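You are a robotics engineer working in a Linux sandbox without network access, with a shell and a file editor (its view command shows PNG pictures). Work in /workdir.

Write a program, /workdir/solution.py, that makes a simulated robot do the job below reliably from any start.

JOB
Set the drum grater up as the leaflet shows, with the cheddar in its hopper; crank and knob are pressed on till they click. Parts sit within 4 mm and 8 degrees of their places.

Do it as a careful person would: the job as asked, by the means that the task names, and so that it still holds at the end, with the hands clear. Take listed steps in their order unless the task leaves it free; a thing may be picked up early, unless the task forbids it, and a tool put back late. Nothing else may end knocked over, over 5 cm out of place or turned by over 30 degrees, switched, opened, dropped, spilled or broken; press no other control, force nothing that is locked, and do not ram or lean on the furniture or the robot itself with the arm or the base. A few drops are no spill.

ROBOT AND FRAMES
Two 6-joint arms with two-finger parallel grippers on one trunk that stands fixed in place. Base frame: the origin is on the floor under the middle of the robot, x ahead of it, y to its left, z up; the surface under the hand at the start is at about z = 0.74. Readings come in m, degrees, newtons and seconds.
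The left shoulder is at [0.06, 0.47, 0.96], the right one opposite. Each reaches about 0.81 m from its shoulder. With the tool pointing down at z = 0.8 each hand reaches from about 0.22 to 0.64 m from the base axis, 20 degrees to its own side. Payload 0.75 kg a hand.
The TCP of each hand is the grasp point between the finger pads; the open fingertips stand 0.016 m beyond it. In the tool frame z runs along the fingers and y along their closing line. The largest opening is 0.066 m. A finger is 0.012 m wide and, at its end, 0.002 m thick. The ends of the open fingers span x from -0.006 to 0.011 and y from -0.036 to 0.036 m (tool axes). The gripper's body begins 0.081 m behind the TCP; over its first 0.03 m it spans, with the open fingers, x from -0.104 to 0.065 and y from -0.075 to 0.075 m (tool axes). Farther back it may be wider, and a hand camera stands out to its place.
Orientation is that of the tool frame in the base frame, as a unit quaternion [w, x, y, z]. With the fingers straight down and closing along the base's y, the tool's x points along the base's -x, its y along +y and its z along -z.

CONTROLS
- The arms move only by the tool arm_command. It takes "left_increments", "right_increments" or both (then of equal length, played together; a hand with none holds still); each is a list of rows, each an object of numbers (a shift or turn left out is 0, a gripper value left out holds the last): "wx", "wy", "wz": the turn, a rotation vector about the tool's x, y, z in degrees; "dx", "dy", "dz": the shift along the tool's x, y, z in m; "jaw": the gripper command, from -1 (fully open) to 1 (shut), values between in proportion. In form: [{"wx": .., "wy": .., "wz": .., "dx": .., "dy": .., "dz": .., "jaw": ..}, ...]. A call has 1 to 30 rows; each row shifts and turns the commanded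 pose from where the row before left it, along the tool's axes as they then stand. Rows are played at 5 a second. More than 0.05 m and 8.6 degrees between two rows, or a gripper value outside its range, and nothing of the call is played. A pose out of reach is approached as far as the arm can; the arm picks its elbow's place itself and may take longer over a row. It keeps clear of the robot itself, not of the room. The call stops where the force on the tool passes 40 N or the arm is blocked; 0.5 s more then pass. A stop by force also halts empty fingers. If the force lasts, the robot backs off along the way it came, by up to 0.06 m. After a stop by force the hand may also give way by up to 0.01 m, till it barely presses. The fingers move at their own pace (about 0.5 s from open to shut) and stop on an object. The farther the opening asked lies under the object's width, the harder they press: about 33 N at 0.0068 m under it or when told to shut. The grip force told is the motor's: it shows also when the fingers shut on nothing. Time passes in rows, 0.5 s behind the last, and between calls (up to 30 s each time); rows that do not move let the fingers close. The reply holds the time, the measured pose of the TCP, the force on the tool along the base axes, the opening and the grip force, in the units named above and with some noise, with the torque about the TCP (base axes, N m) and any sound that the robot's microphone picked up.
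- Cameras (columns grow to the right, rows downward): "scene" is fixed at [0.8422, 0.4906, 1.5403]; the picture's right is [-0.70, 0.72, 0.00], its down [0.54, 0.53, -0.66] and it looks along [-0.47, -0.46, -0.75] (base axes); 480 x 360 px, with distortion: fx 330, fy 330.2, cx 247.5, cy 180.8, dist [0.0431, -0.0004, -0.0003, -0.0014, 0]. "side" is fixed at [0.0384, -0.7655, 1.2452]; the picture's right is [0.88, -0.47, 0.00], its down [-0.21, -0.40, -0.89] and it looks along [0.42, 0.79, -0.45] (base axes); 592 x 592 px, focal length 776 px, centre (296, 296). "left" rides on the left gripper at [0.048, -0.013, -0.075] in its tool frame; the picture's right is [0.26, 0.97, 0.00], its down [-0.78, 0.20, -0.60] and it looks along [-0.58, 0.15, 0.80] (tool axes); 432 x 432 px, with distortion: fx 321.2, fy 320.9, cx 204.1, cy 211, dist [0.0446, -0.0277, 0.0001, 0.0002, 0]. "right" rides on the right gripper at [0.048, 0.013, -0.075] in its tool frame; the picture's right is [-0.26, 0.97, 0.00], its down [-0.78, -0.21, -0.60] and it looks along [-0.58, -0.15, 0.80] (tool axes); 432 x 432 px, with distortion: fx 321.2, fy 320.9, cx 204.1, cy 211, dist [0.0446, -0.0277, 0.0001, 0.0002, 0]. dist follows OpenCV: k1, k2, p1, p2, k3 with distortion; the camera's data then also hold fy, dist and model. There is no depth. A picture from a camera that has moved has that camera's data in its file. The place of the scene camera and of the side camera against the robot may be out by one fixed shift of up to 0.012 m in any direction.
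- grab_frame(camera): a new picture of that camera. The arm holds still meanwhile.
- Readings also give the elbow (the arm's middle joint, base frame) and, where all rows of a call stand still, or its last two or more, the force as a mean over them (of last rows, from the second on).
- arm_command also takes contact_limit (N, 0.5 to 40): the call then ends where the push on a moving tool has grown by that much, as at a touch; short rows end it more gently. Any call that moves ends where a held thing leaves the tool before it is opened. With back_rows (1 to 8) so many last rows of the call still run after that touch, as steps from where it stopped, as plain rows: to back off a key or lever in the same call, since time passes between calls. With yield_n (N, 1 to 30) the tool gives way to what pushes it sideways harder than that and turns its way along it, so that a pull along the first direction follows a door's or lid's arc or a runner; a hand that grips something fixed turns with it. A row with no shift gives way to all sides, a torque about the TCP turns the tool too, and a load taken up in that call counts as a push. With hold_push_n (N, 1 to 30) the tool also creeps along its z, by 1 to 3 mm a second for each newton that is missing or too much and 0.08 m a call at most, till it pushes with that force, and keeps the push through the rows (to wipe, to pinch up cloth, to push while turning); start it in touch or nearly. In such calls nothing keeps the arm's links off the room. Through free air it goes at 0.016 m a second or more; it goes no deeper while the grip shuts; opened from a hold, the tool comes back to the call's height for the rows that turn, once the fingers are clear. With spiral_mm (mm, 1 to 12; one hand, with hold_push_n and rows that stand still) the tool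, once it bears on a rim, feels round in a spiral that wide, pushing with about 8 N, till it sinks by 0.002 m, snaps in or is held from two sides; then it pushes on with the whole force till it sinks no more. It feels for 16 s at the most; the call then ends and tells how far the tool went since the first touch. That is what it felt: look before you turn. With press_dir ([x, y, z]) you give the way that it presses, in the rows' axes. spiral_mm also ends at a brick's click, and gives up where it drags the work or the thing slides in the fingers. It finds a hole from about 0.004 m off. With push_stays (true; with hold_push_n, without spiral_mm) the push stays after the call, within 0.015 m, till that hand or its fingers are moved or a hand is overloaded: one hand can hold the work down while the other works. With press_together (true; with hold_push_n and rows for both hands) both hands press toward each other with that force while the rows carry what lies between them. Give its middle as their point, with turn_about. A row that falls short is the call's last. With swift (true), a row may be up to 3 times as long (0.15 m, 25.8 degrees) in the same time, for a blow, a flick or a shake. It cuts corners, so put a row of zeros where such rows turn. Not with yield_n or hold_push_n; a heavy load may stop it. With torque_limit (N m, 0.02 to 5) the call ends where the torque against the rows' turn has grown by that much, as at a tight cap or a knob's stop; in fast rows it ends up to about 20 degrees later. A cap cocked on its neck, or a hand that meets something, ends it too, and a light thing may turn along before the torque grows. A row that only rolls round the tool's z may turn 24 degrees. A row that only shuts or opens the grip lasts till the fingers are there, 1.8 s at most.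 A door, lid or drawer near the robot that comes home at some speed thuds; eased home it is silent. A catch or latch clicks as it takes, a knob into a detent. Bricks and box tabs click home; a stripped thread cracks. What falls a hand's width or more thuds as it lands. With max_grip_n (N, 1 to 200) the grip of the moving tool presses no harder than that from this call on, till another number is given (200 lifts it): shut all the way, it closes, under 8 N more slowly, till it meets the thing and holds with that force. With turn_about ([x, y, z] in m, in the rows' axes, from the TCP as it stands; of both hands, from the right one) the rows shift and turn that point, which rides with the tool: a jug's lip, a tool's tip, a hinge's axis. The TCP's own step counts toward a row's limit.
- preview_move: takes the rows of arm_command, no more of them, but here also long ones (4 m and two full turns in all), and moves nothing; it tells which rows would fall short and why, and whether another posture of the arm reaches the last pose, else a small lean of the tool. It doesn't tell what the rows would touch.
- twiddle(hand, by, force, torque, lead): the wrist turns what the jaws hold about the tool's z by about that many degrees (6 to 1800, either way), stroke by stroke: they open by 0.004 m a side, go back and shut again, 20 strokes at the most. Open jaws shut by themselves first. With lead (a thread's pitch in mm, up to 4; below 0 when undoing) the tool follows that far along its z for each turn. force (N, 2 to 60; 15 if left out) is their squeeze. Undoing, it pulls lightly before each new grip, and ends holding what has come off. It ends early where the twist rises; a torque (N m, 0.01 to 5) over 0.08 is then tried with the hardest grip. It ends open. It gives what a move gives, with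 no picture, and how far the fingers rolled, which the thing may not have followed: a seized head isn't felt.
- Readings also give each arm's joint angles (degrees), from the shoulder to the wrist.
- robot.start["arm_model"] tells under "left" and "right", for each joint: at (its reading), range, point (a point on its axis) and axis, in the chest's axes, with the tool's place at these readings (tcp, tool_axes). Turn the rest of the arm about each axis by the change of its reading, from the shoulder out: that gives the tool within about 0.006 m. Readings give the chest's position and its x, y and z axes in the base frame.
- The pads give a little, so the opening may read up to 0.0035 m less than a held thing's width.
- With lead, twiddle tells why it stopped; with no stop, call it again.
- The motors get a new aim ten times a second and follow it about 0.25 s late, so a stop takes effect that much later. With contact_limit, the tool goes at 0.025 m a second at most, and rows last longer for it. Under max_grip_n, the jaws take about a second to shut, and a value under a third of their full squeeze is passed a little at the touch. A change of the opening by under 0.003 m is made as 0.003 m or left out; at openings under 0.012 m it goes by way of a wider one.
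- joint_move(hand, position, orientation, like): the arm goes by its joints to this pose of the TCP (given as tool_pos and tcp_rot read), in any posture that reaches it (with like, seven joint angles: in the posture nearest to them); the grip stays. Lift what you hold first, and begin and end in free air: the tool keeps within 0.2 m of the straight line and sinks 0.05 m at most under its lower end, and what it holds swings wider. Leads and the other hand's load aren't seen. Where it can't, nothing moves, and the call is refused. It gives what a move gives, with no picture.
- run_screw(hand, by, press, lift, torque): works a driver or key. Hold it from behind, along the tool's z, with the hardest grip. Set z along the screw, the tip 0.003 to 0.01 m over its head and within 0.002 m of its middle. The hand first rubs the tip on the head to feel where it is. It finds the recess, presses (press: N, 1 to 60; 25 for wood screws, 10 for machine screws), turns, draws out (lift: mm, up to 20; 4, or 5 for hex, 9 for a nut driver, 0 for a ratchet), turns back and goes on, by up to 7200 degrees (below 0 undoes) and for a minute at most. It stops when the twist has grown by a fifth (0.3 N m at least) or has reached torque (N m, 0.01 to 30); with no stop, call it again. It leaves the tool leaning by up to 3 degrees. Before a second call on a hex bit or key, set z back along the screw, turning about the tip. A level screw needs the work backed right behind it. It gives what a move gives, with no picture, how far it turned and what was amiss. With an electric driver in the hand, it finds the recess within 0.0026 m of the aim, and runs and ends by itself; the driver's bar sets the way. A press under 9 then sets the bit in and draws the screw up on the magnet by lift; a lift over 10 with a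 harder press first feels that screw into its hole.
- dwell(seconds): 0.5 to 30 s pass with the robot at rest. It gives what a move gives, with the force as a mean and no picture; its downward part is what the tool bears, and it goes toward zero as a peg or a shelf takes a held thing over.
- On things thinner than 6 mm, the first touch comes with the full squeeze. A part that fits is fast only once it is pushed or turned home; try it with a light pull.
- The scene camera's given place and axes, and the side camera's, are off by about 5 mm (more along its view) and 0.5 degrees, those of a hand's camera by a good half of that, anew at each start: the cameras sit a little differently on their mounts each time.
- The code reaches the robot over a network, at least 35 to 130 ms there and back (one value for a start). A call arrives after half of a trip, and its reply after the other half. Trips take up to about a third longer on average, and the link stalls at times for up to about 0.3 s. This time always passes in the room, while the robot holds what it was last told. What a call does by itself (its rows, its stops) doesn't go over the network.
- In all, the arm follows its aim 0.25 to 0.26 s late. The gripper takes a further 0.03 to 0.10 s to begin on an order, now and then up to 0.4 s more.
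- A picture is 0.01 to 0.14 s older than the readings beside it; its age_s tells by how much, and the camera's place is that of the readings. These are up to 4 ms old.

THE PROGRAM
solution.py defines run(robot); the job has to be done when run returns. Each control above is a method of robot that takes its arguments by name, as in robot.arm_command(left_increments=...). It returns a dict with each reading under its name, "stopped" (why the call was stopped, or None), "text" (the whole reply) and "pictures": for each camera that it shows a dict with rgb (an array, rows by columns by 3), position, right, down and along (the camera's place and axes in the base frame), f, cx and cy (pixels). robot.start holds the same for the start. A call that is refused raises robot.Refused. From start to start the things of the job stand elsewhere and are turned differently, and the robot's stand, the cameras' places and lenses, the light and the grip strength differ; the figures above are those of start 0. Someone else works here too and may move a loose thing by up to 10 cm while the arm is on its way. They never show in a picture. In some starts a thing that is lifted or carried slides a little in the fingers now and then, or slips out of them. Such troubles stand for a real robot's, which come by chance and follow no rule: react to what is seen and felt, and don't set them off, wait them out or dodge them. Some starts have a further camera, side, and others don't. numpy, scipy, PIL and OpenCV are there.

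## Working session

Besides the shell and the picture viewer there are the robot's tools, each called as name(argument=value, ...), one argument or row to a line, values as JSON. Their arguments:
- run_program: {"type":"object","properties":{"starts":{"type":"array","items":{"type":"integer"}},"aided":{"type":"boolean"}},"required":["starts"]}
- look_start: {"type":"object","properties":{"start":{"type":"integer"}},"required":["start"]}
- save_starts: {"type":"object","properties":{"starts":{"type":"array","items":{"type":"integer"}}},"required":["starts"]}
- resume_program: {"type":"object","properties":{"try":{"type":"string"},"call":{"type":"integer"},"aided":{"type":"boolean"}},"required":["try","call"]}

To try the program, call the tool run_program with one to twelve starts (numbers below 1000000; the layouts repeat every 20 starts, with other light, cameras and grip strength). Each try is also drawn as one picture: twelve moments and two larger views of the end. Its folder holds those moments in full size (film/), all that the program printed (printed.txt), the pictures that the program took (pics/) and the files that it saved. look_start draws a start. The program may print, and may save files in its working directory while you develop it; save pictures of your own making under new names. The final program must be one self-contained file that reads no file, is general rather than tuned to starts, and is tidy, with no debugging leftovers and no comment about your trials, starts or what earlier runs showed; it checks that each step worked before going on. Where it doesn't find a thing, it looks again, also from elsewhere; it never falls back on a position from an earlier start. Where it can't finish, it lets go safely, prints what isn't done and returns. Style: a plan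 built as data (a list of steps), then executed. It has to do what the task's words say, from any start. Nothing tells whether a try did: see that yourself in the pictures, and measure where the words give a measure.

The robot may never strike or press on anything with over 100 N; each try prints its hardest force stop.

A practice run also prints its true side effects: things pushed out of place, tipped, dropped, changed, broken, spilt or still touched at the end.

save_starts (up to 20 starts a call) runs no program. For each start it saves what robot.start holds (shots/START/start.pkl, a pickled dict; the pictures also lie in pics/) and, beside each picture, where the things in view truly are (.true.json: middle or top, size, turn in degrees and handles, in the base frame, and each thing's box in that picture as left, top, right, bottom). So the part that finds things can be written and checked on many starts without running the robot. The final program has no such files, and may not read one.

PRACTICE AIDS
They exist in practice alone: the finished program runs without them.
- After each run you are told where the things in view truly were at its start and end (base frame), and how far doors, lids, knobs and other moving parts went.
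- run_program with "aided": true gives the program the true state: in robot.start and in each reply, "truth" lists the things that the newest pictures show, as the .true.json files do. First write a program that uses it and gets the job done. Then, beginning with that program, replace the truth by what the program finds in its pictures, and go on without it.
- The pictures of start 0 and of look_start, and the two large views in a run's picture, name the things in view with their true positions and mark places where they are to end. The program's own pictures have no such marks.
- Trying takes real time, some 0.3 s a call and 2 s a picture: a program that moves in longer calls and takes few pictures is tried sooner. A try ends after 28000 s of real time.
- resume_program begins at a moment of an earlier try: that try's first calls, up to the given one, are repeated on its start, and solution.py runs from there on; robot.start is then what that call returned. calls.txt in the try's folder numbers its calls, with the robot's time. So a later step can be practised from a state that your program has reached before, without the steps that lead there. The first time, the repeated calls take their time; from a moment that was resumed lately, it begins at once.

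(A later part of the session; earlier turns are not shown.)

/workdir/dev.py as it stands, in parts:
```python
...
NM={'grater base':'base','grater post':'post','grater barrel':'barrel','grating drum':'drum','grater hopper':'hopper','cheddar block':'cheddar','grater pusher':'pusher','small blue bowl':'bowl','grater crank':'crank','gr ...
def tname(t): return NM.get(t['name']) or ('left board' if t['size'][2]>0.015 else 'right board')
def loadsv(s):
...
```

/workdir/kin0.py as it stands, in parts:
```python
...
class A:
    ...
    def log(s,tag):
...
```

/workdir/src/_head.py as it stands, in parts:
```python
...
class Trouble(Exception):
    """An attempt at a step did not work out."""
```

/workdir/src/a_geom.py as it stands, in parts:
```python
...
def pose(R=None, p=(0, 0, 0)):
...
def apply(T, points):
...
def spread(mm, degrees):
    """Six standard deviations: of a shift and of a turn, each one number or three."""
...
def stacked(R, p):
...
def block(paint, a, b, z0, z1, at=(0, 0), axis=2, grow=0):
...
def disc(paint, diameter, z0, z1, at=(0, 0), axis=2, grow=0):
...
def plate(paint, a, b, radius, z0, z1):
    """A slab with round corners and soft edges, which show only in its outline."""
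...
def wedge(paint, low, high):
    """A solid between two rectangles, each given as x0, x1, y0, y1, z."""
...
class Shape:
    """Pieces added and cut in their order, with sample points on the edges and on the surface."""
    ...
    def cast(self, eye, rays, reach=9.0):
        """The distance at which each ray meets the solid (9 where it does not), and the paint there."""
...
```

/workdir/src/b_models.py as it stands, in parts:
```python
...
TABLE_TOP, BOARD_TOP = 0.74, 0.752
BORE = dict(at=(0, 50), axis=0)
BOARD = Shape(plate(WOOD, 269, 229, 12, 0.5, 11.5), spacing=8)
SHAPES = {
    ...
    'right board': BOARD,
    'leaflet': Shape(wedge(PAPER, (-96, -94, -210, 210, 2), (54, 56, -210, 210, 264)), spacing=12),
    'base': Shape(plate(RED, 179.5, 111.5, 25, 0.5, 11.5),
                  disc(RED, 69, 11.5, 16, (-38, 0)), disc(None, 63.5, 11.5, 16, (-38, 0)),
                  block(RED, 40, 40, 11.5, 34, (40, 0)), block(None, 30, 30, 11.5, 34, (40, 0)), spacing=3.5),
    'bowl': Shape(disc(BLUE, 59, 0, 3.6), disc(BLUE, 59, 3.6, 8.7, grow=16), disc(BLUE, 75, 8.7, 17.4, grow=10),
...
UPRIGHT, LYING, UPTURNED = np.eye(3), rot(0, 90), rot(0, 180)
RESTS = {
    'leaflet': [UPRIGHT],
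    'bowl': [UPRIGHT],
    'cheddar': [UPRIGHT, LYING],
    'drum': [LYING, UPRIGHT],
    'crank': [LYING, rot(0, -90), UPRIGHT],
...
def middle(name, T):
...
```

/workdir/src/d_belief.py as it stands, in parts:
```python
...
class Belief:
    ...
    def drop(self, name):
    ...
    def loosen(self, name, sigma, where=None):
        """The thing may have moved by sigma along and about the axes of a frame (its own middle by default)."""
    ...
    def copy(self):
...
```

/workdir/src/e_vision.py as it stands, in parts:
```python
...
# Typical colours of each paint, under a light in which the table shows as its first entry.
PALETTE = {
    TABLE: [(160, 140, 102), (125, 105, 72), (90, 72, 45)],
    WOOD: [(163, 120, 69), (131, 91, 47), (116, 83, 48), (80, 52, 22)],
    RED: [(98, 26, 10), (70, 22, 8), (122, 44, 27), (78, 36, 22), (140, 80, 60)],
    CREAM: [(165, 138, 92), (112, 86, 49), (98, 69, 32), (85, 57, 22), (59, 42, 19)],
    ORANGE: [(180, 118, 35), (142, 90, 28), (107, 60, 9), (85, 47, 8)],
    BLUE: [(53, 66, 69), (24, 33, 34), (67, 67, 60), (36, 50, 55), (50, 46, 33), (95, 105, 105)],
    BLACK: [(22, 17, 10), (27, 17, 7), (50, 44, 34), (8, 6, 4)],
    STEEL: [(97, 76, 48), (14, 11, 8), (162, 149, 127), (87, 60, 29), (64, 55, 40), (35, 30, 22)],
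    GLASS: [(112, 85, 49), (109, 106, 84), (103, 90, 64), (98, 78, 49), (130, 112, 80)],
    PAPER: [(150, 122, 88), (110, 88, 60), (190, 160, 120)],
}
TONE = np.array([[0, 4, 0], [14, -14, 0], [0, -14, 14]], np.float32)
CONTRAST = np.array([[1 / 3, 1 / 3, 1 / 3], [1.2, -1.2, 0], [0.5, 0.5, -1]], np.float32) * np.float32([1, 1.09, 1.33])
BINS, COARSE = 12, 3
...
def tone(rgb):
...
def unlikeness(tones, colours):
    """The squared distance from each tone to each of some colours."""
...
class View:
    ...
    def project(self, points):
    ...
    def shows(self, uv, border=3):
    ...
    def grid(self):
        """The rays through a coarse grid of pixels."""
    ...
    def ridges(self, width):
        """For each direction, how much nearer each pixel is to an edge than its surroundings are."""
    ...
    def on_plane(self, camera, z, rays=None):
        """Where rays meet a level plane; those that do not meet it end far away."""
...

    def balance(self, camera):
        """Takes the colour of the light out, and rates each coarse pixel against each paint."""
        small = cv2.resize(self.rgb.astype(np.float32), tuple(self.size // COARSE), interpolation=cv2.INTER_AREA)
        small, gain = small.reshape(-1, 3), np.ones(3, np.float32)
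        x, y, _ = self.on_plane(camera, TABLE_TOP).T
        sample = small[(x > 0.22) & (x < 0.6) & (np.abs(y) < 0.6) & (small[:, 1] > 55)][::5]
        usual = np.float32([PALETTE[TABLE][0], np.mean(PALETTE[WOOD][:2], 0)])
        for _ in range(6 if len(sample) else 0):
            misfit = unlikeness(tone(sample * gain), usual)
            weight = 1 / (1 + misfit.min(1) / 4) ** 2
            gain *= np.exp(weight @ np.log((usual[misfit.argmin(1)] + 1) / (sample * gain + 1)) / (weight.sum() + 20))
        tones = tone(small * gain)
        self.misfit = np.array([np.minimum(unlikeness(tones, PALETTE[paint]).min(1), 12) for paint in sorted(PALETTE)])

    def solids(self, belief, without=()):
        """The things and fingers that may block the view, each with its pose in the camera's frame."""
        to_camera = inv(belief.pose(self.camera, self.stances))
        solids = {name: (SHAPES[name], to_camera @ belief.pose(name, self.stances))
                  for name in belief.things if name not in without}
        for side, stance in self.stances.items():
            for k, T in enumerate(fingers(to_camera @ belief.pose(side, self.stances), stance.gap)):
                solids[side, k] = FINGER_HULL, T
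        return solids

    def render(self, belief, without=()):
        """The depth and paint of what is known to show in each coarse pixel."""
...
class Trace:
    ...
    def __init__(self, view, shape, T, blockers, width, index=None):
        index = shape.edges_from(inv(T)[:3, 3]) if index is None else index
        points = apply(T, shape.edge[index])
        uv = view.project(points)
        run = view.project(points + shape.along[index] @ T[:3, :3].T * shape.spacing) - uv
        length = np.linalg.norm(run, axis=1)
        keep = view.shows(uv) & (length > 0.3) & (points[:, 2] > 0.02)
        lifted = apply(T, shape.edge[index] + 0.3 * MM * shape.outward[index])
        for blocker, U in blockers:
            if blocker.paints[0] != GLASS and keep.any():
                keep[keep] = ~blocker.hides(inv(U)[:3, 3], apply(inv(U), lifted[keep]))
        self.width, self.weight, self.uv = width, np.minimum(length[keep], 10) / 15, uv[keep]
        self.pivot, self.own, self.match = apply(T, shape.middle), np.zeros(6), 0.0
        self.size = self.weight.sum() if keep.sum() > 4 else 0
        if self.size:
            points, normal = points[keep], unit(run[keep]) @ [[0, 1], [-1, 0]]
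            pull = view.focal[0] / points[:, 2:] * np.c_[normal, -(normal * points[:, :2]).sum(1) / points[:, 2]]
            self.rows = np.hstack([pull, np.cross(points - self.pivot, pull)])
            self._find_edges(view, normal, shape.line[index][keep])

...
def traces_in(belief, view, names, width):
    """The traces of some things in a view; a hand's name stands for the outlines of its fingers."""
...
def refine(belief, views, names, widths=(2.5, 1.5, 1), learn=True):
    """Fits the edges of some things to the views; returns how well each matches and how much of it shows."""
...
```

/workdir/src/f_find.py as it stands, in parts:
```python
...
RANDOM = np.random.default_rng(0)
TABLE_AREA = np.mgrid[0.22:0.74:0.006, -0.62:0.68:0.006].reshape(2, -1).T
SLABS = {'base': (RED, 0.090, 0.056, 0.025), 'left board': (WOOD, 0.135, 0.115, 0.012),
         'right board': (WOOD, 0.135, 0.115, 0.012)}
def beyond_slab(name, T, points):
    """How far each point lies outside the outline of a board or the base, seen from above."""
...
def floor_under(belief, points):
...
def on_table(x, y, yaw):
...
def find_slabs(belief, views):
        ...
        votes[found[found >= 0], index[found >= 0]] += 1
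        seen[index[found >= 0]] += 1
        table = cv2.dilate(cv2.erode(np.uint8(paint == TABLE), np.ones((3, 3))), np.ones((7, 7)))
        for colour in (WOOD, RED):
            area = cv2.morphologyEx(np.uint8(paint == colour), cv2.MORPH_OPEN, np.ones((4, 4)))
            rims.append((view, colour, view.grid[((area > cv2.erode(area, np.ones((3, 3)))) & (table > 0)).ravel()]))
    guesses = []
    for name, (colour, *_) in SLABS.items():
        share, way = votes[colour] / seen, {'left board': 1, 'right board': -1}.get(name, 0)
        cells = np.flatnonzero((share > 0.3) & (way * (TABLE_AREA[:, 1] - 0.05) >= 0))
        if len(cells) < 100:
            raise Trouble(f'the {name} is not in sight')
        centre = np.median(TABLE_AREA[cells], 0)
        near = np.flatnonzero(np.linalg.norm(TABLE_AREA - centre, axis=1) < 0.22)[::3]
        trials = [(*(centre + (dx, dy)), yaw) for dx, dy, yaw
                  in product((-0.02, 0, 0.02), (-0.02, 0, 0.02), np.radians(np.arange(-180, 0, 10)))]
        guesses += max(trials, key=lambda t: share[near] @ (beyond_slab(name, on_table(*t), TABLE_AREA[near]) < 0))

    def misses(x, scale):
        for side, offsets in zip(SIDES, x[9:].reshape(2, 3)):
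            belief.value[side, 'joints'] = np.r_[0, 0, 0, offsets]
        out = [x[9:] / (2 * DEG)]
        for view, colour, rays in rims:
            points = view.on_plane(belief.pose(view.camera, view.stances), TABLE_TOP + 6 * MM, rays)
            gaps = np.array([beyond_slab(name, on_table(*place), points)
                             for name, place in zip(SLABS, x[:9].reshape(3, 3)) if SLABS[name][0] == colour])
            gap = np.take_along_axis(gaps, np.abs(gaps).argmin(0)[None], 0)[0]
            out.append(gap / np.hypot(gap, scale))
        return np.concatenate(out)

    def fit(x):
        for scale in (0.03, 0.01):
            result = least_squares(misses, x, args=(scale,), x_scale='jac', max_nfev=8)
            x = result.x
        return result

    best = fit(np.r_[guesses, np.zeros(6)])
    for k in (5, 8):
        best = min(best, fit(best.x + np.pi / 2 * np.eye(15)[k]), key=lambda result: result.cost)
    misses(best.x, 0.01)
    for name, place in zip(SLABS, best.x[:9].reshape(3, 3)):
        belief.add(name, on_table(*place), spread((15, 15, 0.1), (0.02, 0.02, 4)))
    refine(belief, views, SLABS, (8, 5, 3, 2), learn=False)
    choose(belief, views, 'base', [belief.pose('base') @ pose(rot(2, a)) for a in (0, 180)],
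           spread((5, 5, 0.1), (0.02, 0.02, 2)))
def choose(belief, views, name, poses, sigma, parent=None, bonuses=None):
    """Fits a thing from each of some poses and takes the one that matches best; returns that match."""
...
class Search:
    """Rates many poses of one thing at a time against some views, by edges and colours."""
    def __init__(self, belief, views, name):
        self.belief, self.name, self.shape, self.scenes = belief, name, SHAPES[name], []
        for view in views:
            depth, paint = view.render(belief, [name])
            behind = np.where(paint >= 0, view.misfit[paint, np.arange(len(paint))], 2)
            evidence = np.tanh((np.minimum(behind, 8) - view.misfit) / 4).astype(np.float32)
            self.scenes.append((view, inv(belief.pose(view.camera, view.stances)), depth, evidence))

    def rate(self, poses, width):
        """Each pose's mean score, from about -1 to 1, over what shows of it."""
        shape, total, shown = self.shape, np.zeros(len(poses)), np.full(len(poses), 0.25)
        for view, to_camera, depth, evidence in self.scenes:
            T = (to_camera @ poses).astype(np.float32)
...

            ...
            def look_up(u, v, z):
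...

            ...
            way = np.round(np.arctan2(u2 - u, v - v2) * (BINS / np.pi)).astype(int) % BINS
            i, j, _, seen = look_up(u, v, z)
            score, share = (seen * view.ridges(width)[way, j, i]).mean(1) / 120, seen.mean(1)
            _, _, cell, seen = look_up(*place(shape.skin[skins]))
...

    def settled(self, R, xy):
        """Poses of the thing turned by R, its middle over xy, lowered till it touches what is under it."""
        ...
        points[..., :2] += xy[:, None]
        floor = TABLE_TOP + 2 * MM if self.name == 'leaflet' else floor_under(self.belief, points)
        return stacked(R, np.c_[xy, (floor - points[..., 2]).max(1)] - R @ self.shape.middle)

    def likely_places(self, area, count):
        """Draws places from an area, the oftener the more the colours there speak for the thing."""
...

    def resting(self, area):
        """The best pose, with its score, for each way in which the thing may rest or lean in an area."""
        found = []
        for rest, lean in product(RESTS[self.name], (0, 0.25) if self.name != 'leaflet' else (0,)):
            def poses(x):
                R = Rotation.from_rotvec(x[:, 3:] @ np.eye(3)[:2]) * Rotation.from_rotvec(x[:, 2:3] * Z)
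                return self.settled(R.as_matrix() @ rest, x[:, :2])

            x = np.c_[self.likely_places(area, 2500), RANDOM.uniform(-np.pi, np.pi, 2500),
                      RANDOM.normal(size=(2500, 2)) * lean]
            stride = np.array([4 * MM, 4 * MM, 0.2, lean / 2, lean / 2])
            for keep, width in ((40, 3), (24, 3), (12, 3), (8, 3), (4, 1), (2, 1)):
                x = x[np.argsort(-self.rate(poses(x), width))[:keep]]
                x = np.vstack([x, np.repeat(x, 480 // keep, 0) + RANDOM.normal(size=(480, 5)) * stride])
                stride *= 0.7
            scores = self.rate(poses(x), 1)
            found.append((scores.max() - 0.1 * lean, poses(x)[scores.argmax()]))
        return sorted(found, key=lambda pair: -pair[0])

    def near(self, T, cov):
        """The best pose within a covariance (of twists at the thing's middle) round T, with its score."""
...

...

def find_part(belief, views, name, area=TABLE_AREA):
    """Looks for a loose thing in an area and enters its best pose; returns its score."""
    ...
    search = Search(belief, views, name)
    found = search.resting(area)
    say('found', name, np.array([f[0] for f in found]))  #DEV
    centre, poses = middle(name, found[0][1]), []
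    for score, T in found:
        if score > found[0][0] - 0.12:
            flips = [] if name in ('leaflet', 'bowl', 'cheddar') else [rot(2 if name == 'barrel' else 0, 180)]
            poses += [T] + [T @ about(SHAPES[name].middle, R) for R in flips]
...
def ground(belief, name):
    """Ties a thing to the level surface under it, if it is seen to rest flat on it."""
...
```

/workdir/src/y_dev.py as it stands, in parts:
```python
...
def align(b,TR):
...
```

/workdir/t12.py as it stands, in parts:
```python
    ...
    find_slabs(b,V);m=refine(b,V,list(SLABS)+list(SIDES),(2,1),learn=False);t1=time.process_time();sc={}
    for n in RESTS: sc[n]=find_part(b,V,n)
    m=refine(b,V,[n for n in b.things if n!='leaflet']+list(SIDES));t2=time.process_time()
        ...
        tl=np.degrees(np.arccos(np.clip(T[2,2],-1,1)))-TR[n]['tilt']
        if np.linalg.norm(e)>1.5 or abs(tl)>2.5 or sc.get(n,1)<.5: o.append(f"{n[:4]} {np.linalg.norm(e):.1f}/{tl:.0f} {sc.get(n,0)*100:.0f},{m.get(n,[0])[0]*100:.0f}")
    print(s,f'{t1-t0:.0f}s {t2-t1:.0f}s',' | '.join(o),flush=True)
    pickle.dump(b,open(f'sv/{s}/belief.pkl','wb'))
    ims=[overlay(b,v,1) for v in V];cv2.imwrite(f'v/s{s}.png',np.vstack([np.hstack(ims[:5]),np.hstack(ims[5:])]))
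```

View /workdir/v/s12.png

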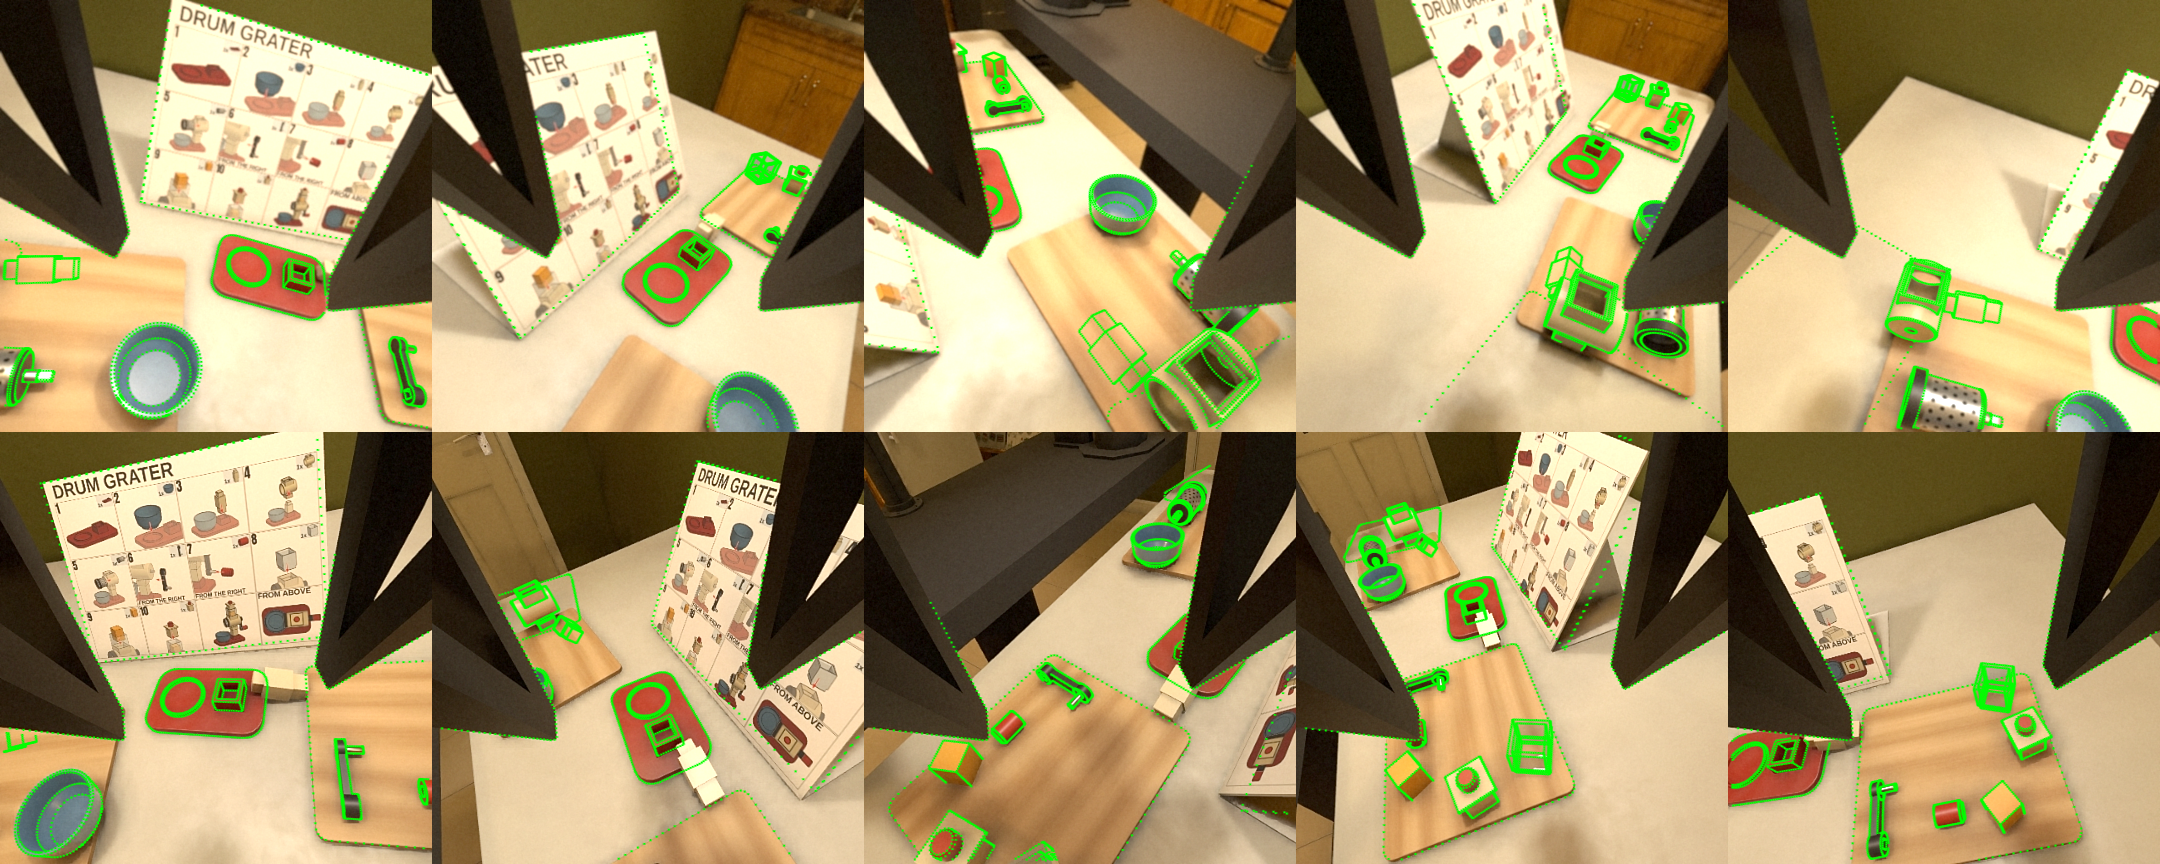

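```bash
cd /workdir && python3 - <<'E'
s=open('src/e_vision.py').read()
a=s.index("    def balance(");b=s.index("    def solids(")
s=s[:a]+'''    def balance(self, camera, gain=None):
        """Takes the light's colour out, starting from a known gain if any, and rates each pixel for each paint."""
        small = cv2.resize(self.rgb.astype(np.float32), tuple(self.size // COARSE), interpolation=cv2.INTER_AREA)
        small = small.reshape(-1, 3) + 1
        x, y, _ = self.on_plane(camera, TABLE_TOP).T
        sample = small[(x > 0.22) & (x < 0.6) & (np.abs(y) < 0.6) & (small[:, 1] > 55)][::5]
        usual = np.float32([PALETTE[TABLE][0], PALETTE[WOOD][0]])
        if gain is None:
            blueness = sample[:, 2] / sample[:, 0]
            low, high = np.percentile(np.r_[blueness, 1], (70, 90))
            gain = usual[0] / np.median(np.vstack([sample[(blueness > low) & (blueness < high)], usual[:1]]), 0)
        self.gain = np.float32(gain)
        for _ in range(4):
            misfit = unlikeness(tone(sample * self.gain), usual)
            weight = 1 / (1 + misfit.min(1) / 3) ** 2
            error = np.log(usual[misfit.argmin(1)] / (sample * gain))
            self.gain = np.float32(gain * np.exp(weight @ error / (weight.sum() + 100)))
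        tones = tone(small * self.gain)
        self.misfit = np.array([np.minimum(unlikeness(tones, PALETTE[paint]).min(1), 12) for paint in sorted(PALETTE)])

'''+s[b:]
s=s.replace("WOOD: [(163, 120, 69), (131, 91, 47), (116, 83, 48), (80, 52, 22)]","WOOD: [(147, 105, 58), (175, 132, 78), (116, 81, 44), (80, 52, 22)]")
open('src/e_vision.py','w').write(s)
s=open('src/f_find.py').read()
a=s.index("    def resting(");b=s.index("    def near(")
s=s[:a]+'''    def resting(self, area):
        """The best pose, with its score, for each way in which the thing may rest or lean in an area."""
        found = []
        for rest, lean in product(RESTS[self.name], (0, 0.25) if self.name != 'leaflet' else (0,)):
            def poses(x):
                R = Rotation.from_rotvec(x[:, 3:] @ np.eye(3)[:2]) * Rotation.from_rotvec(x[:, 2:3] * Z)
                return self.settled(R.as_matrix() @ rest, x[:, :2])

            x = np.c_[self.likely_places(area, 1500), RANDOM.uniform(-np.pi, np.pi, 1500),
                      RANDOM.normal(size=(1500, 2)) * lean]
            stride = np.array([4 * MM, 4 * MM, 8 * MM / self.shape.radius, lean / 2, lean / 2])
            for keep, width in ((40, 3), (20, 3), (10, 3), (6, 3), (3, 1), (2, 1)):
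                x = x[np.argsort(-self.rate(poses(x), width))[:keep]]
                x = np.vstack([x, np.repeat(x, 240 // keep, 0) + RANDOM.normal(size=(240, 5)) * stride])
                stride *= 0.7
            scores = self.rate(poses(x), 1)
            found.append((scores.max() - 0.1 * lean, poses(x)[scores.argmax()]))
        return found

'''+s[b:]
a=s.index("    found = search.resting(area)");b=s.index("    for score, T in found:")
s=s[:a]+'''    found = sorted(search.resting(area), key=lambda pair: -pair[0])
    for score, T in found[:4]:
        close = np.linalg.norm(area - middle(name, T)[:2], axis=1) < 0.022
        if score > found[0][0] - 0.15 and close.sum() > 25:
            found, area = sorted(found + search.resting(area[close]), key=lambda pair: -pair[0]), area[~close]
    say('found', name, np.array([f[0] for f in found]))  #DEV
    poses = []
'''+s[b:]
s=s.replace("    for score, T in found:\n        if score > found[0][0] - 0.12:","    for score, T in found[:5]:\n        if score > found[0][0] - 0.1:")
open('src/f_find.py','w').write(s)
E
(python3 t12.py 0 1 2 3 4 5 6 7 8 9 > v/o1.txt 2>&1 &  python3 t12.py 10 11 12 13 14 15 16 17 18 19 > v/o2.txt 2>&1; wait); cat v/o1.txt v/o2.txt | grep -E "[a-z] [0-9]{2,}\.|Error|\/-?[0-9]{2}"; tail -1 v/o2.txt
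cat > fitdim.py <<'E'
from dev import *
def edgepts(pieces,src):
    a=np.vstack([np.vstack([p.low,p.high,p.low]) for p in pieces]);b=np.vstack([np.vstack([np.roll(p.low,-1,0),np.roll(p.high,-1,0),p.high]) for p in pieces])
    return a[src[0]]+(b-a)[src[0]]*src[1][:,None]
def fitdims(sets,MOD,D,rounds=3,sd=2,widths=(2.5,1.5)):
    keys=list(D);D0=dict(D);K=len(keys);mk=lambda n,D:eval(MOD[n],{**globals(),**D})
    for r in range(rounds):
        dE={}
        for n in MOD:
            S=SHAPES[n]=Shape(*mk(n,D),spacing=SHAPES[n].spacing/MM);dE[n]=np.array([(edgepts(mk(n,{**D,k:D[k]+.01}),S.src)-S.edge)/.01 for k in keys])
        HH=np.eye(K)/sd**2;bb=np.array([D0[k]-D[k] for k in keys])/sd**2;mt={}
        for b,V,names in sets():
            refine(b,V,names,widths,learn=False);N=len(b.cov);H=np.zeros((N+K,N+K));g=np.zeros(N+K)
            for v in V:
                for t in traces_in(b,v,names,1.2):
                    fit=t.strength*np.exp(-t.place**2/2/1.2**2);w=t.weight/(fit.sum(1)+.1)*0.3;J=np.c_[t.rows@t.chain,np.zeros((len(w),K))]
                    mt.setdefault(t.name,[]).append((fit.max(1)@t.weight,t.size))
                    if t.name in MOD:
                        R=(inv(b.pose(v.camera,v.stances))@b.pose(t.name,v.stances))[:3,:3];J[:,N:]=np.einsum('ni,kni->nk',t.rows[:,:3]@R,dE[t.name][:,t.index])
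                    H+=J.T@(J*(w*fit.sum(1))[:,None]);g+=J.T@(w*(fit*t.place).sum(1))
            G=H[N:,:N]@np.linalg.solve(np.eye(N)+b.cov@H[:N,:N],b.cov);HH+=H[N:,N:]-G@H[:N,N:];bb+=g[N:]-G@g[:N]
        x=np.linalg.solve(HH,bb)*1.4
        for k,d in zip(keys,x):D[k]+=d
        print(', '.join(f'{k}={D[k]:.1f}' for k in keys),{n:round(float(np.sum(a,0)[0]/np.sum(a,0)[1]),2) for n,a in mt.items() if n in MOD},flush=True)
    print('sd',np.sqrt(np.diag(np.linalg.inv(HH))))
if __name__=='__main__':
    def sets():
        for s in (0,2,3,4,6,9,13,14,17,19):
            _,V,TR=loadsv(s);b=pickle.load(open(f'sv/{s}/belief.pkl','rb'));b.cov=b.cov*20
            for n in b.things:
                if n not in SLABS: b.loosen(n,spread(1,1));ground(b,n)
            if 'leaflet' in TR: W=inv(align(b,TR));t=TR['leaflet'];b.add('leaflet',W@pose(rot(2,t['yaw']+90),(*t['centre'][:2],.74)),spread((1,1,.1),(.01,.01,.4)))
            yield b,V,b.things+list(SIDES)
    B='[plate(WOOD,oL,oL-40,12,o0,o1)]'
    fitdims(sets,{'left board':B,'right board':B,'leaflet':'[wedge(PAPER,(l0,l0+2,-lw,lw,lz),(l1,l1+2,-lw,lw,lt))]',
      'base':'[plate(RED,bL,bW,25,b0,b1),disc(RED,ro,b1,rh,(rx,0)),disc(None,ri,b1,rh,(rx,0)),block(RED,so,so,b1,sh,(sx,0)),block(None,si,si,b1,sh,(sx,0))]',
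      'bowl':'[disc(BLUE,59,0,3.6),disc(BLUE,59,3.6,8.7,grow=16),disc(BLUE,75,8.7,17.4,grow=10),disc(BLUE,85,17.4,wh,grow=wo-85),disc(None,wf,wz,17.4,grow=78-wf),disc(None,78,17.4,wh,grow=wi-78)]'},
      dict(oL=269,o0=.5,o1=11.5,l0=-96,l1=54,lw=210,lz=2,lt=264,bL=179.5,bW=111.5,b0=.5,b1=11.5,ro=69,ri=63.5,rh=16,rx=-38,so=40,si=30,sh=34,sx=40,wh=46,wo=92,wf=58,wz=6,wi=85.5),4)
E
sed -i 's/^        self.size = self.weight.sum() if/        self.index = index[keep]  #DEV\n&/' src/e_vision.py; python3 fitdim.py
```

```text
1 4s 28s left 1.9/0 0,89 | leaf 5.1/1 45,0 | bowl 2.9/1 80,72 | drum 3.0/0 73,73 | barr 2.2/0 64,77 | knob 1.7/0 66,72 | post 374.2/7 46,33 | hopp 1.7/1 47,52
8 4s 26s ched 1.7/0 75,86 | push 669.1/-6 52,44 | hopp 1.1/1 48,50
10 4s 27s left 2.4/0 0,94 | leaf 10.1/0 41,0 | bowl 2.7/1 77,76 | drum 2.1/-1 64,74 | barr 2.3/0 68,81 | post 502.1/71 61,39 | hopp 0.5/1 45,52
11 4s 26s leaf 5.7/1 49,0 | ched 1.7/0 88,90 | drum 1.6/1 70,72 | push 143.6/6 39,46 | knob 1.4/3 73,74 | hopp 1.5/0 48,58
12 4s 26s left 246.5/0 0,19 | base 1.6/0 0,75 | leaf 4.4/2 36,0 | bowl 2.8/1 72,72 | ched 1.9/0 86,93 | drum 3.6/-0 50,71 | barr 3.8/1 67,76 | knob 1.6/1 73,74 | post 558.0/87 43,30 | hopp 1.5/3 43,52
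17 4s 27s leaf 2.7/0 62,0 | push 427.2/85 36,27 | hopp 3.4/180 43,49
18 4s 26s leaf 106.8/1 33,0 | bowl 1.5/0 76,73 | drum 1.9/0 65,73 | hopp 1.2/0 45,52
19 4s 25s leaf 106.8/2 30,0 | bowl 2.1/1 81,74 | ched 1.5/1 73,88 | drum 2.1/0 74,77 | barr 1.9/1 71,79
19 4s 25s leaf 106.8/2 30,0 | bowl 2.1/1 81,74 | ched 1.5/1 73,88 | drum 2.1/0 74,77 | barr 1.9/1 71,79
oL=270.2, o0=2.0, o1=10.9, l0=-95.9, l1=54.1, lw=210.7, lz=4.3, lt=265.9, bL=179.3, bW=111.2, b0=3.7, b1=10.8, ro=67.7, ri=64.5, rh=15.0, rx=-38.2, so=41.6, si=28.6, sh=34.5, sx=40.3, wh=46.1, wo=91.5, wf=56.1, wz=5.0, wi=87.3 {'left board': 0.9, 'right board': 0.92, 'base': 0.8, 'bowl': 0.78, 'leaflet': 0.88}
oL=270.3, o0=1.9, o1=11.1, l0=-95.8, l1=54.2, lw=210.9, lz=5.0, lt=266.4, bL=179.4, bW=111.5, b0=3.4, b1=10.7, ro=67.4, ri=64.8, rh=14.9, rx=-38.3, so=41.6, si=28.8, sh=34.7, sx=40.2, wh=46.1, wo=91.7, wf=56.6, wz=5.3, wi=87.6 {'left board': 0.92, 'right board': 0.93, 'base': 0.86, 'bowl': 0.79, 'leaflet': 0.9}
oL=270.5, o0=2.0, o1=11.1, l0=-95.8, l1=54.2, lw=211.1, lz=5.2, lt=266.6, bL=179.5, bW=111.5, b0=3.2, b1=10.7, ro=67.2, ri=64.9, rh=14.8, rx=-38.4, so=41.7, si=28.8, sh=34.7, sx=40.2, wh=46.1, wo=91.7, wf=56.5, wz=5.3, wi=87.8 {'left board': 0.92, 'right board': 0.93, 'base': 0.86, 'bowl': 0.79, 'leaflet': 0.91}
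oL=270.6, o0=2.0, o1=11.1, l0=-95.8, l1=54.2, lw=211.1, lz=5.3, lt=266.6, bL=179.5, bW=111.6, b0=3.2, b1=10.7, ro=67.2, ri=65.0, rh=14.8, rx=-38.4, so=41.7, si=28.8, sh=34.7, sx=40.2, wh=46.0, wo=91.8, wf=56.7, wz=5.2, wi=88.0 {'left board': 0.92, 'right board': 0.93, 'base': 0.86, 'bowl': 0.79, 'leaflet': 0.91}
sd [0.2  0.27 0.23 1.   1.02 0.17 0.29 0.3  0.38 0.27 0.36 0.23 0.22 0.23 0.22 0.16 0.24 0.34 0.26 0.19 0.21 0.23 0.44 0.61 0.23]grep: warning: stray \ before /
```

```bash
cd /workdir && python3 - <<'E'
s=open('src/b_models.py').read()
s=s.replace("plate(WOOD, 269, 229, 12, 0.5, 11.5)","plate(WOOD, 270.3, 230.3, 12, 2, 11.2)").replace("(-96, -94, -210, 210, 2), (54, 56, -210, 210, 264)","(-96, -94, -211, 211, 4), (54, 56, -211, 211, 266)").replace("25, 0.5, 11.5)","25, 3, 11)").replace(", 11.5, 16,",", 11, 15.5,").replace("40, 40, 11.5, 34","41, 41, 11, 34.2").replace("30, 30, 11.5, 34","29.4, 29.4, 11, 34.2")
open('src/b_models.py','w').write(s)
s=open('src/f_find.py').read().replace("TABLE_TOP + 2 * MM if","TABLE_TOP + 4 * MM if");open('src/f_find.py','w').write(s)
E
cat > t13.py <<'E'
from dev import *
o=[]
b,V,TR=loadsv(12)
for v in V[:5]:
    k=np.array([TABLE,WOOD,RED,BLUE,BLACK]);p=k[v.misfit[k].argmin(0)];col=np.array([[255,255,255],[0,140,255],[0,0,255],0*X,0*X,[255,0,0],[0,0,0]],np.uint8)
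    o.append(np.vstack([cv2.resize(v.rgb[:,:,::-1],(216,216))[::-1,::-1],cv2.resize(col[p].reshape(144,144,3),(216,216))[::-1,::-1]]));print(v.gain)
for s,n in((1,'post'),(8,'pusher'),(11,'pusher')):
    _,V,TR=loadsv(s);b=pickle.load(open(f'sv/{s}/belief.pkl','rb'));W=inv(align(b,TR));r=[]
    for v in V[5:]+V[:1]:
        uv=v.project(apply(inv(b.pose(v.camera,v.stances))@W,[TR[n]['centre']]))[0];r.append(cv2.resize(cv2.getRectSubPix(v.rgb[:,:,::-1].copy(),(90,90),tuple(uv)),(144,144))[::-1,::-1])
    o.append(np.hstack([np.vstack(r[:3]),np.vstack(r[3:])]))
    b.drop(n);S=Search(b,V,n);c=apply(W,TR[n]['centre'])[:2];p=S.likely_places(TABLE_AREA,10000)
    print(s,n,np.mean(np.linalg.norm(p-c,axis=1)<.01),np.array([f[0] for f in S.resting(TABLE_AREA[np.linalg.norm(TABLE_AREA-c,axis=1)<.02])]))
cv2.imwrite('v/a.png',np.hstack(o))
E
python3 t13.py
```

```text
[0.72 0.71 0.65]
[0.77 0.76 0.7 ]
[0.7  0.69 0.64]
[0.78 0.78 0.75]
[0.73 0.73 0.71]
1 post 0.0014 [0.22 0.43 0.4  0.59 0.23 0.29]
8 pusher 0.0007 [0.22 0.38 0.62 0.59]
11 pusher 0.0007 [0.41 0.38 0.7  0.67]
```

View /workdir/v/a.png

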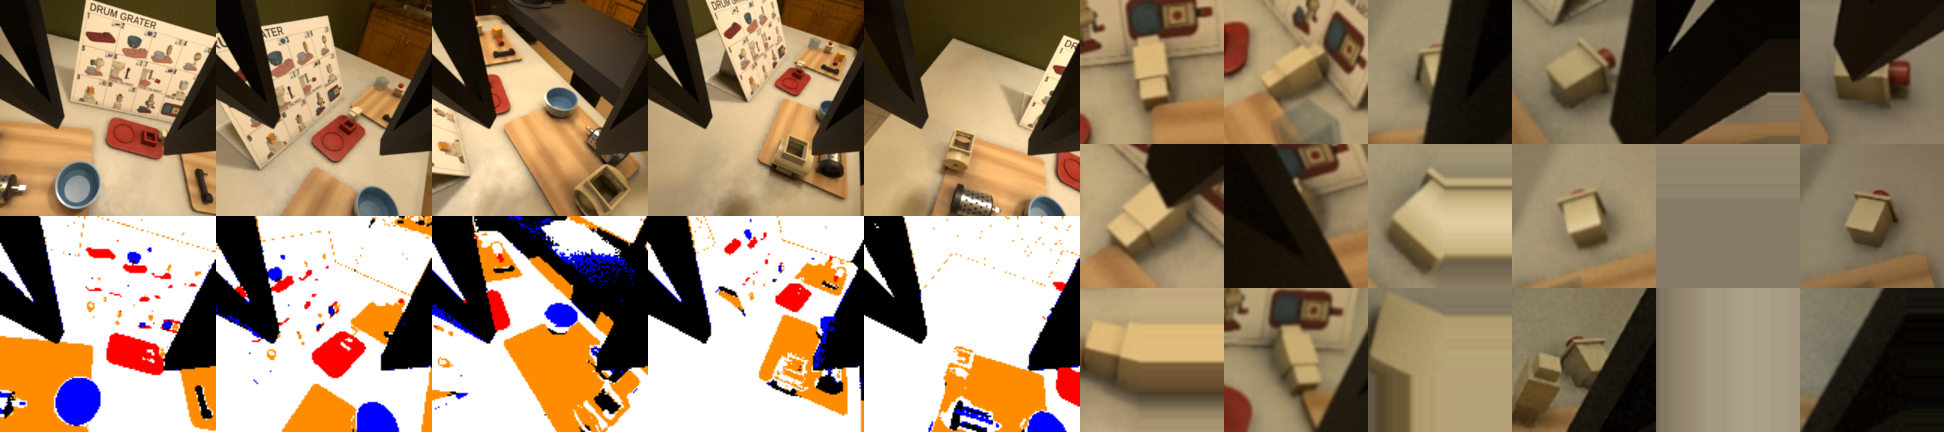

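```bash
cd /workdir && cat > t11.py <<'E'
from dev import *
from scipy.cluster.vq import kmeans2
out={k:[] for k in range(10)}
for s in (0,2,3,4,5,6,7,9,13,14,15,16):
    _,V,TR=loadsv(s);b=pickle.load(open(f'sv/{s}/belief.pkl','rb'))
    for v in V:
        C=b.pose(v.camera,v.stances);d,p=v.render(b);x,y,_=v.on_plane(C,.74).T;p[(p==0)&((x>.7)|(abs(y)>.55)|(x<.23))]=-1;p[(d<.15)|(d>.6)]=-1
        T=inv(C)@b.pose('hopper');dd,_=SHAPES['hopper'].cast(inv(T)[:3,3],v.grid@T[:3,:3]);p[dd*v.grid[:,2]<d]=GLASS
        sm=(cv2.resize(v.rgb.astype(np.float32),(144,144),interpolation=cv2.INTER_AREA).reshape(-1,3)+1)*v.gain
        for k in out: out[k].append(sm[cv2.erode(np.uint8(p==k).reshape(144,144),np.ones((3,3))).ravel()>0][::20 if k in(0,1,9) else 2])
for k in out:
    c=np.vstack(out[k]);m,l=kmeans2(tone(c).astype(float),6,minit='++',seed=0);print(k,[(*(int(x) for x in np.exp(np.linalg.solve(TONE,a))-12),int(100*np.mean(l==i))) for i,a in sorted(enumerate(m),key=lambda t:-t[1][0])],(tone(c)-m[l]).std(0))
E
python3 t11.py
```

```text
0 [(166, 146, 107, 64), (143, 123, 88, 30), (110, 88, 53, 3), (52, 38, 15, 0), (54, 34, 8, 0), (31, 24, 13, 0)] [0.33 0.17 0.33]
1 [(169, 124, 72, 28), (153, 109, 60, 28), (137, 99, 58, 16), (141, 97, 51, 15), (108, 76, 41, 9), (64, 41, 16, 1)] [0.32 0.19 0.32]
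2 [(133, 75, 58, 7), (126, 54, 38, 20), (121, 43, 28, 32), (118, 37, 22, 25), (107, 28, 13, 7), (57, 9, 3, 6)] [0.57 0.72 0.79]
3 [(174, 148, 99, 20), (144, 117, 72, 20), (102, 83, 50, 15), (100, 76, 39, 22), (91, 64, 27, 12), (49, 35, 15, 8)] [0.61 0.34 0.58]
4 [(198, 128, 42, 29), (193, 128, 51, 32), (130, 77, 18, 6), (108, 57, 6, 6), (100, 55, 8, 15), (94, 53, 12, 9)] [0.51 0.31 0.75]
5 [(104, 103, 92, 13), (78, 86, 84, 17), (55, 70, 74, 25), (71, 57, 36, 4), (36, 49, 54, 31), (23, 31, 32, 7)] [0.68 0.44 0.52]
6 [(74, 67, 54, 17), (50, 43, 33, 17), (36, 29, 20, 21), (32, 21, 10, 20), (27, 20, 11, 18), (7, 5, 2, 4)] [0.54 0.4  0.52]
7 [(217, 207, 183, 14), (131, 115, 85, 18), (90, 69, 41, 12), (77, 67, 49, 34), (55, 46, 31, 15), (30, 23, 13, 3)] [0.65 0.44 0.77]
8 [(132, 126, 102, 10), (120, 111, 85, 16), (102, 98, 77, 13), (110, 96, 68, 6), (112, 91, 59, 26), (114, 89, 53, 27)] [0.41 0.26 0.34]
9 [(180, 156, 115, 69), (126, 105, 73, 17), (121, 87, 44, 2), (112, 73, 50, 5), (55, 57, 50, 2), (82, 34, 22, 2)] [0.47 0.49 0.53]
```

```bash
cd /workdir && python3 - <<'E'
s=open('src/e_vision.py').read()
a=s.index("PALETTE = {");b=s.index("CONTRAST =")
s=s[:a]+'''PALETTE = {
    TABLE: [(160, 140, 102), (138, 118, 83), (110, 88, 55)],
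    WOOD: [(150, 107, 60), (175, 130, 77), (137, 99, 58), (135, 92, 48), (108, 76, 41), (75, 49, 21)],
    RED: [(133, 75, 58), (126, 54, 38), (121, 43, 28), (118, 37, 22), (107, 28, 13), (80, 22, 9), (57, 9, 3)],
    CREAM: [(178, 151, 101), (144, 117, 72), (102, 83, 50), (100, 76, 39), (91, 64, 27), (49, 35, 15)],
    ORANGE: [(198, 128, 42), (193, 128, 51), (160, 100, 30), (130, 77, 18), (104, 56, 7), (94, 53, 12)],
    BLUE: [(104, 103, 92), (78, 86, 84), (55, 70, 74), (36, 49, 54), (23, 31, 32), (55, 52, 42)],
    BLACK: [(74, 67, 54), (50, 43, 33), (36, 29, 20), (32, 21, 10), (22, 17, 10), (7, 5, 2)],
    STEEL: [(217, 207, 183), (131, 115, 85), (90, 69, 41), (77, 67, 49), (55, 46, 31), (30, 23, 13)],
    GLASS: [(132, 126, 102), (120, 111, 85), (102, 98, 77), (110, 96, 68), (112, 91, 59), (114, 89, 53)],
    PAPER: [(180, 156, 115), (150, 128, 92), (126, 105, 73)],
}
TONE = np.array([[0, 5, 0], [22, -22, 0], [0, -18, 18]], np.float32)
'''+s[b:]
s=s.replace("misfit.min(1) / 3) ** 2","misfit.min(1) / 5) ** 2").replace("PALETTE[paint]).min(1), 12)","PALETTE[paint]).min(1), 40)")
open('src/e_vision.py','w').write(s)
s=open('src/f_find.py').read()
s=s.replace("TABLE_AREA = np.mgrid[0.22:0.74:0.006, -0.62:0.68:0.006].reshape(2, -1).T","TABLE_GRID = np.mgrid[0.22:0.74:0.006, -0.62:0.68:0.006].transpose(1, 2, 0)\nTABLE_AREA = TABLE_GRID.reshape(-1, 2)")
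a=s.index("        share, way = votes");b=s.index("    def misses(")
s=s[:a]+'''        way = {'left board': 1, 'right board': -1}.get(name, 0)
        share = (votes[colour] / seen * (way * (TABLE_AREA[:, 1] - 0.05) >= 0)).reshape(TABLE_GRID.shape[:2])
        patch, yaws = TABLE_GRID[:61, :61] - TABLE_GRID[30, 30], np.radians(np.arange(-180, 0, 6))
        stamps = [beyond_slab(name, on_table(0, 0, yaw), patch) < 0 for yaw in yaws]
        cover = np.array([cv2.filter2D(share, -1, stamp / stamp.sum(), borderType=0).ravel() for stamp in stamps])
        if cover.max() < 0.2:
            raise Trouble(f'the {name} is not in sight')
        yaw, cell = np.unravel_index(cover.argmax(), cover.shape)
        guesses += [*TABLE_AREA[cell], yaws[yaw]]

'''+s[b:]
a=s.index("    def fit(x):");b=s.index("    best = fit(")
s=s[:a]+'''    def fit(x):
        room = np.r_[[0.05, 0.05, 0.5] * 3, [0.15] * 6]
        bounds = (x - room, x + room)
        for scale in (0.02, 0.008):
            result = least_squares(misses, x, args=(scale,), bounds=bounds, x_scale=room, max_nfev=10)
            x = result.x
        return result

'''+s[b:]
s=s.replace('''            evidence = np.tanh((np.minimum(behind, 8) - view.misfit) / 4).astype(np.float32)
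            self.scenes.append((view, inv(belief.pose(view.camera, view.stances)), depth, evidence))''','''            evidence = np.tanh((np.minimum(behind, 10) - view.misfit) / 4).astype(np.float32)
            paint, ring = paint.reshape(view.size[::-1] // COARSE), np.ones((3, 3))
            plain = sum(cv2.erode(np.uint8(paint == colour), ring) for colour in (TABLE, WOOD)).ravel()
            self.scenes.append((view, inv(belief.pose(view.camera, view.stances)), depth, evidence, plain))''')
s=s.replace("for view, to_camera, depth, evidence in self.scenes","for view, to_camera, depth, evidence, plain in self.scenes")
s=s.replace('''            i, j, _, seen = look_up(u, v, z)
            score, share = (seen * view.ridges(width)[way, j, i]).mean(1) / 120, seen.mean(1)''','''            i, j, cell, seen = look_up(u, v, z)
            seen = seen * (0.4 + 0.6 * plain[cell])
            score, share = (seen * view.ridges(width)[way, j, i]).mean(1) / 120, seen.mean(1)''')
a=s.index("    def likely_places(");b=s.index("    def near(")
s=s[:a]+'''    def spots(self, area, count):
        """The places in an area where colours and unexplained edges speak most for the thing."""
        total, shown = np.zeros(len(area)), np.full(len(area), 0.5)
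        points = np.c_[area, floor_under(self.belief, area) + 0.5 * self.shape.radius]
        paints, counts = np.unique(self.shape.skin_paint, return_counts=True)
        for view, to_camera, depth, evidence, plain in self.scenes:
            columns, rows = view.size // COARSE
            busy = cv2.resize(view.ridges(3).max(0).astype(np.float32) / 120, (columns, rows)).ravel() * plain
            image = busy + 0.7 * counts / counts.sum() @ evidence[paints]
            image = cv2.GaussianBlur(np.maximum(image, 0).reshape(rows, columns), (0, 0), 3)
            local = apply(to_camera, points)
            uv = view.project(local)
            index = np.flatnonzero(view.shows(uv) & (local[:, 2] < 0.65))
            cell = (uv[index] // COARSE).astype(int) @ (1, columns)
            seen = local[index, 2] < depth[cell] + 0.01
            total[index] += seen * np.sqrt(image.ravel()[cell])
            shown[index] += seen
        promise = total / shown
        for _ in range(count):
            if promise.max() > 0.65 * np.max(total / shown):
                spot = area[promise.argmax()]
                promise[np.linalg.norm(area - spot, axis=1) < 0.025] = 0
                yield spot

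    def resting(self, spot):
        """The best pose, with its score, for each way in which the thing may rest or lean near a spot."""
        for rest, lean in product(RESTS[self.name], (0, 0.25)):
            def poses(x):
                R = Rotation.from_rotvec(x[:, 3:] @ np.eye(3)[:2]) * Rotation.from_rotvec(x[:, 2:3] * Z)
                return self.settled(R.as_matrix() @ rest, x[:, :2])

            x = RANDOM.normal(size=(1000, 5)) * (8 * MM, 8 * MM, 9, lean, lean) + (*spot, 0, 0, 0)
            stride = np.array([4 * MM, 4 * MM, 8 * MM / self.shape.radius, lean / 2, lean / 2])
            for keep, width in ((20, 3), (12, 3), (8, 3), (4, 3), (3, 1), (2, 1)):
                x = x[np.argsort(-self.rate(poses(x), width))[:keep]]
                x = np.vstack([x, np.repeat(x, 240 // keep, 0) + RANDOM.normal(size=(240, 5)) * stride])
                stride *= 0.7
            scores = self.rate(poses(x), 1)
            yield scores.max() - 0.1 * lean, poses(x)[scores.argmax()]

'''+s[b:]
a=s.index("    found = sorted(search.resting(area)");b=s.index("    say('found'")
s=s[:a]+'''    found = []
    for spot in search.spots(area, 6):
        found = sorted([*found, *search.resting(spot)], key=lambda pair: -pair[0])
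        say('spot', name, spot * 1000, found[0][0])  #DEV
        if found[0][0] > 0.62:
            break
    if not found:
        return 0
    found = sorted([*found, *search.resting(middle(name, found[0][1])[:2])], key=lambda pair: -pair[0])
'''+s[b:]
s=s.replace("name in ('leaflet', 'bowl', 'cheddar')","name in ('bowl', 'cheddar')").replace("floor = TABLE_TOP + 4 * MM if self.name == 'leaflet' else floor_under","floor = floor_under")
s=s.replace('''def find_part(''','''def find_leaflet(belief, views):
    """Finds the leaflet, which faces the robot from behind the work."""
    search = Search(belief, views, 'leaflet')
    x, y, yaw = np.mgrid[0.56:0.82:0.01, -0.3:0.4:0.015, -0.36:0.37:0.06].reshape(3, -1)
    poses = stacked(Rotation.from_rotvec(yaw[:, None] * Z).as_matrix(), np.c_[x, y, np.full(len(x), TABLE_TOP)])
    sigma = spread((8, 8, 0.1), (0.02, 0.02, 2))
    found = [search.near(T, np.diag(sigma ** 2)) for T in poses[np.argsort(-search.rate(poses, 3))[:8]]]
    choose(belief, views, 'leaflet', [max(found, key=lambda pair: pair[0])[1]], sigma)


def find_part(''')
open('src/f_find.py','w').write(s)
s=open('src/b_models.py').read().replace("    'leaflet': [UPRIGHT],\n","");open('src/b_models.py','w').write(s)
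s=open('t12.py').read().replace("    for n in RESTS:","    find_leaflet(b,V)\n    for n in RESTS:").replace("np.linalg.norm(e)>1.5 or abs(tl)>2.5 or sc.get(n,1)<.5","np.linalg.norm(e)>2.2 or abs(tl)>3.5 or sc.get(n,1)<.55");open('t12.py','w').write(s)
E
(python3 t12.py 0 1 2 3 4 5 6 7 8 9 > v/o1.txt 2>&1 &  python3 t12.py 10 11 12 13 14 15 16 17 18 19 > v/o2.txt 2>&1; wait); cat v/o1.txt v/o2.txt
```

```text
0 5s 32s hopp 1.4/1 54,49
1 5s 37s push 298.1/77 40,31 | knob 0.9/2 53,72 | post 499.9/81 47,37 | hopp 2.1/1 54,52
2 5s 26s 
3 5s 38s push 347.9/74 37,33 | post 540.8/78 50,31 | hopp 1.5/1 44,49
4 6s 35s 
5 5s 44s push 370.3/134 43,29 | post 284.3/88 48,32
6 5s 28s bowl 2.3/1 86,76
7 5s 39s hopp 1.1/1 52,50
8 5s 47s push 145.6/15 38,41 | post 316.2/179 45,32 | hopp 553.2/25 39,37
9 5s 33s 
10 5s 33s hopp 0.6/1 54,52
11 5s 36s push 478.8/65 43,29
12 5s 33s post 144.5/-12 44,67 | hopp 1.2/2 47,53
13 5s 38s hopp 1.1/1 53,53
14 5s 54s left 129.2/0 0,42 | post 649.7/47 45,28
15 6s 34s push 356.2/14 35,32
16 5s 36s hopp 0.8/1 54,52
17 5s 39s push 252.2/165 51,36 | hopp 1.7/1 49,49
18 5s 39s hopp 0.7/1 49,52
19 5s 34s 
```

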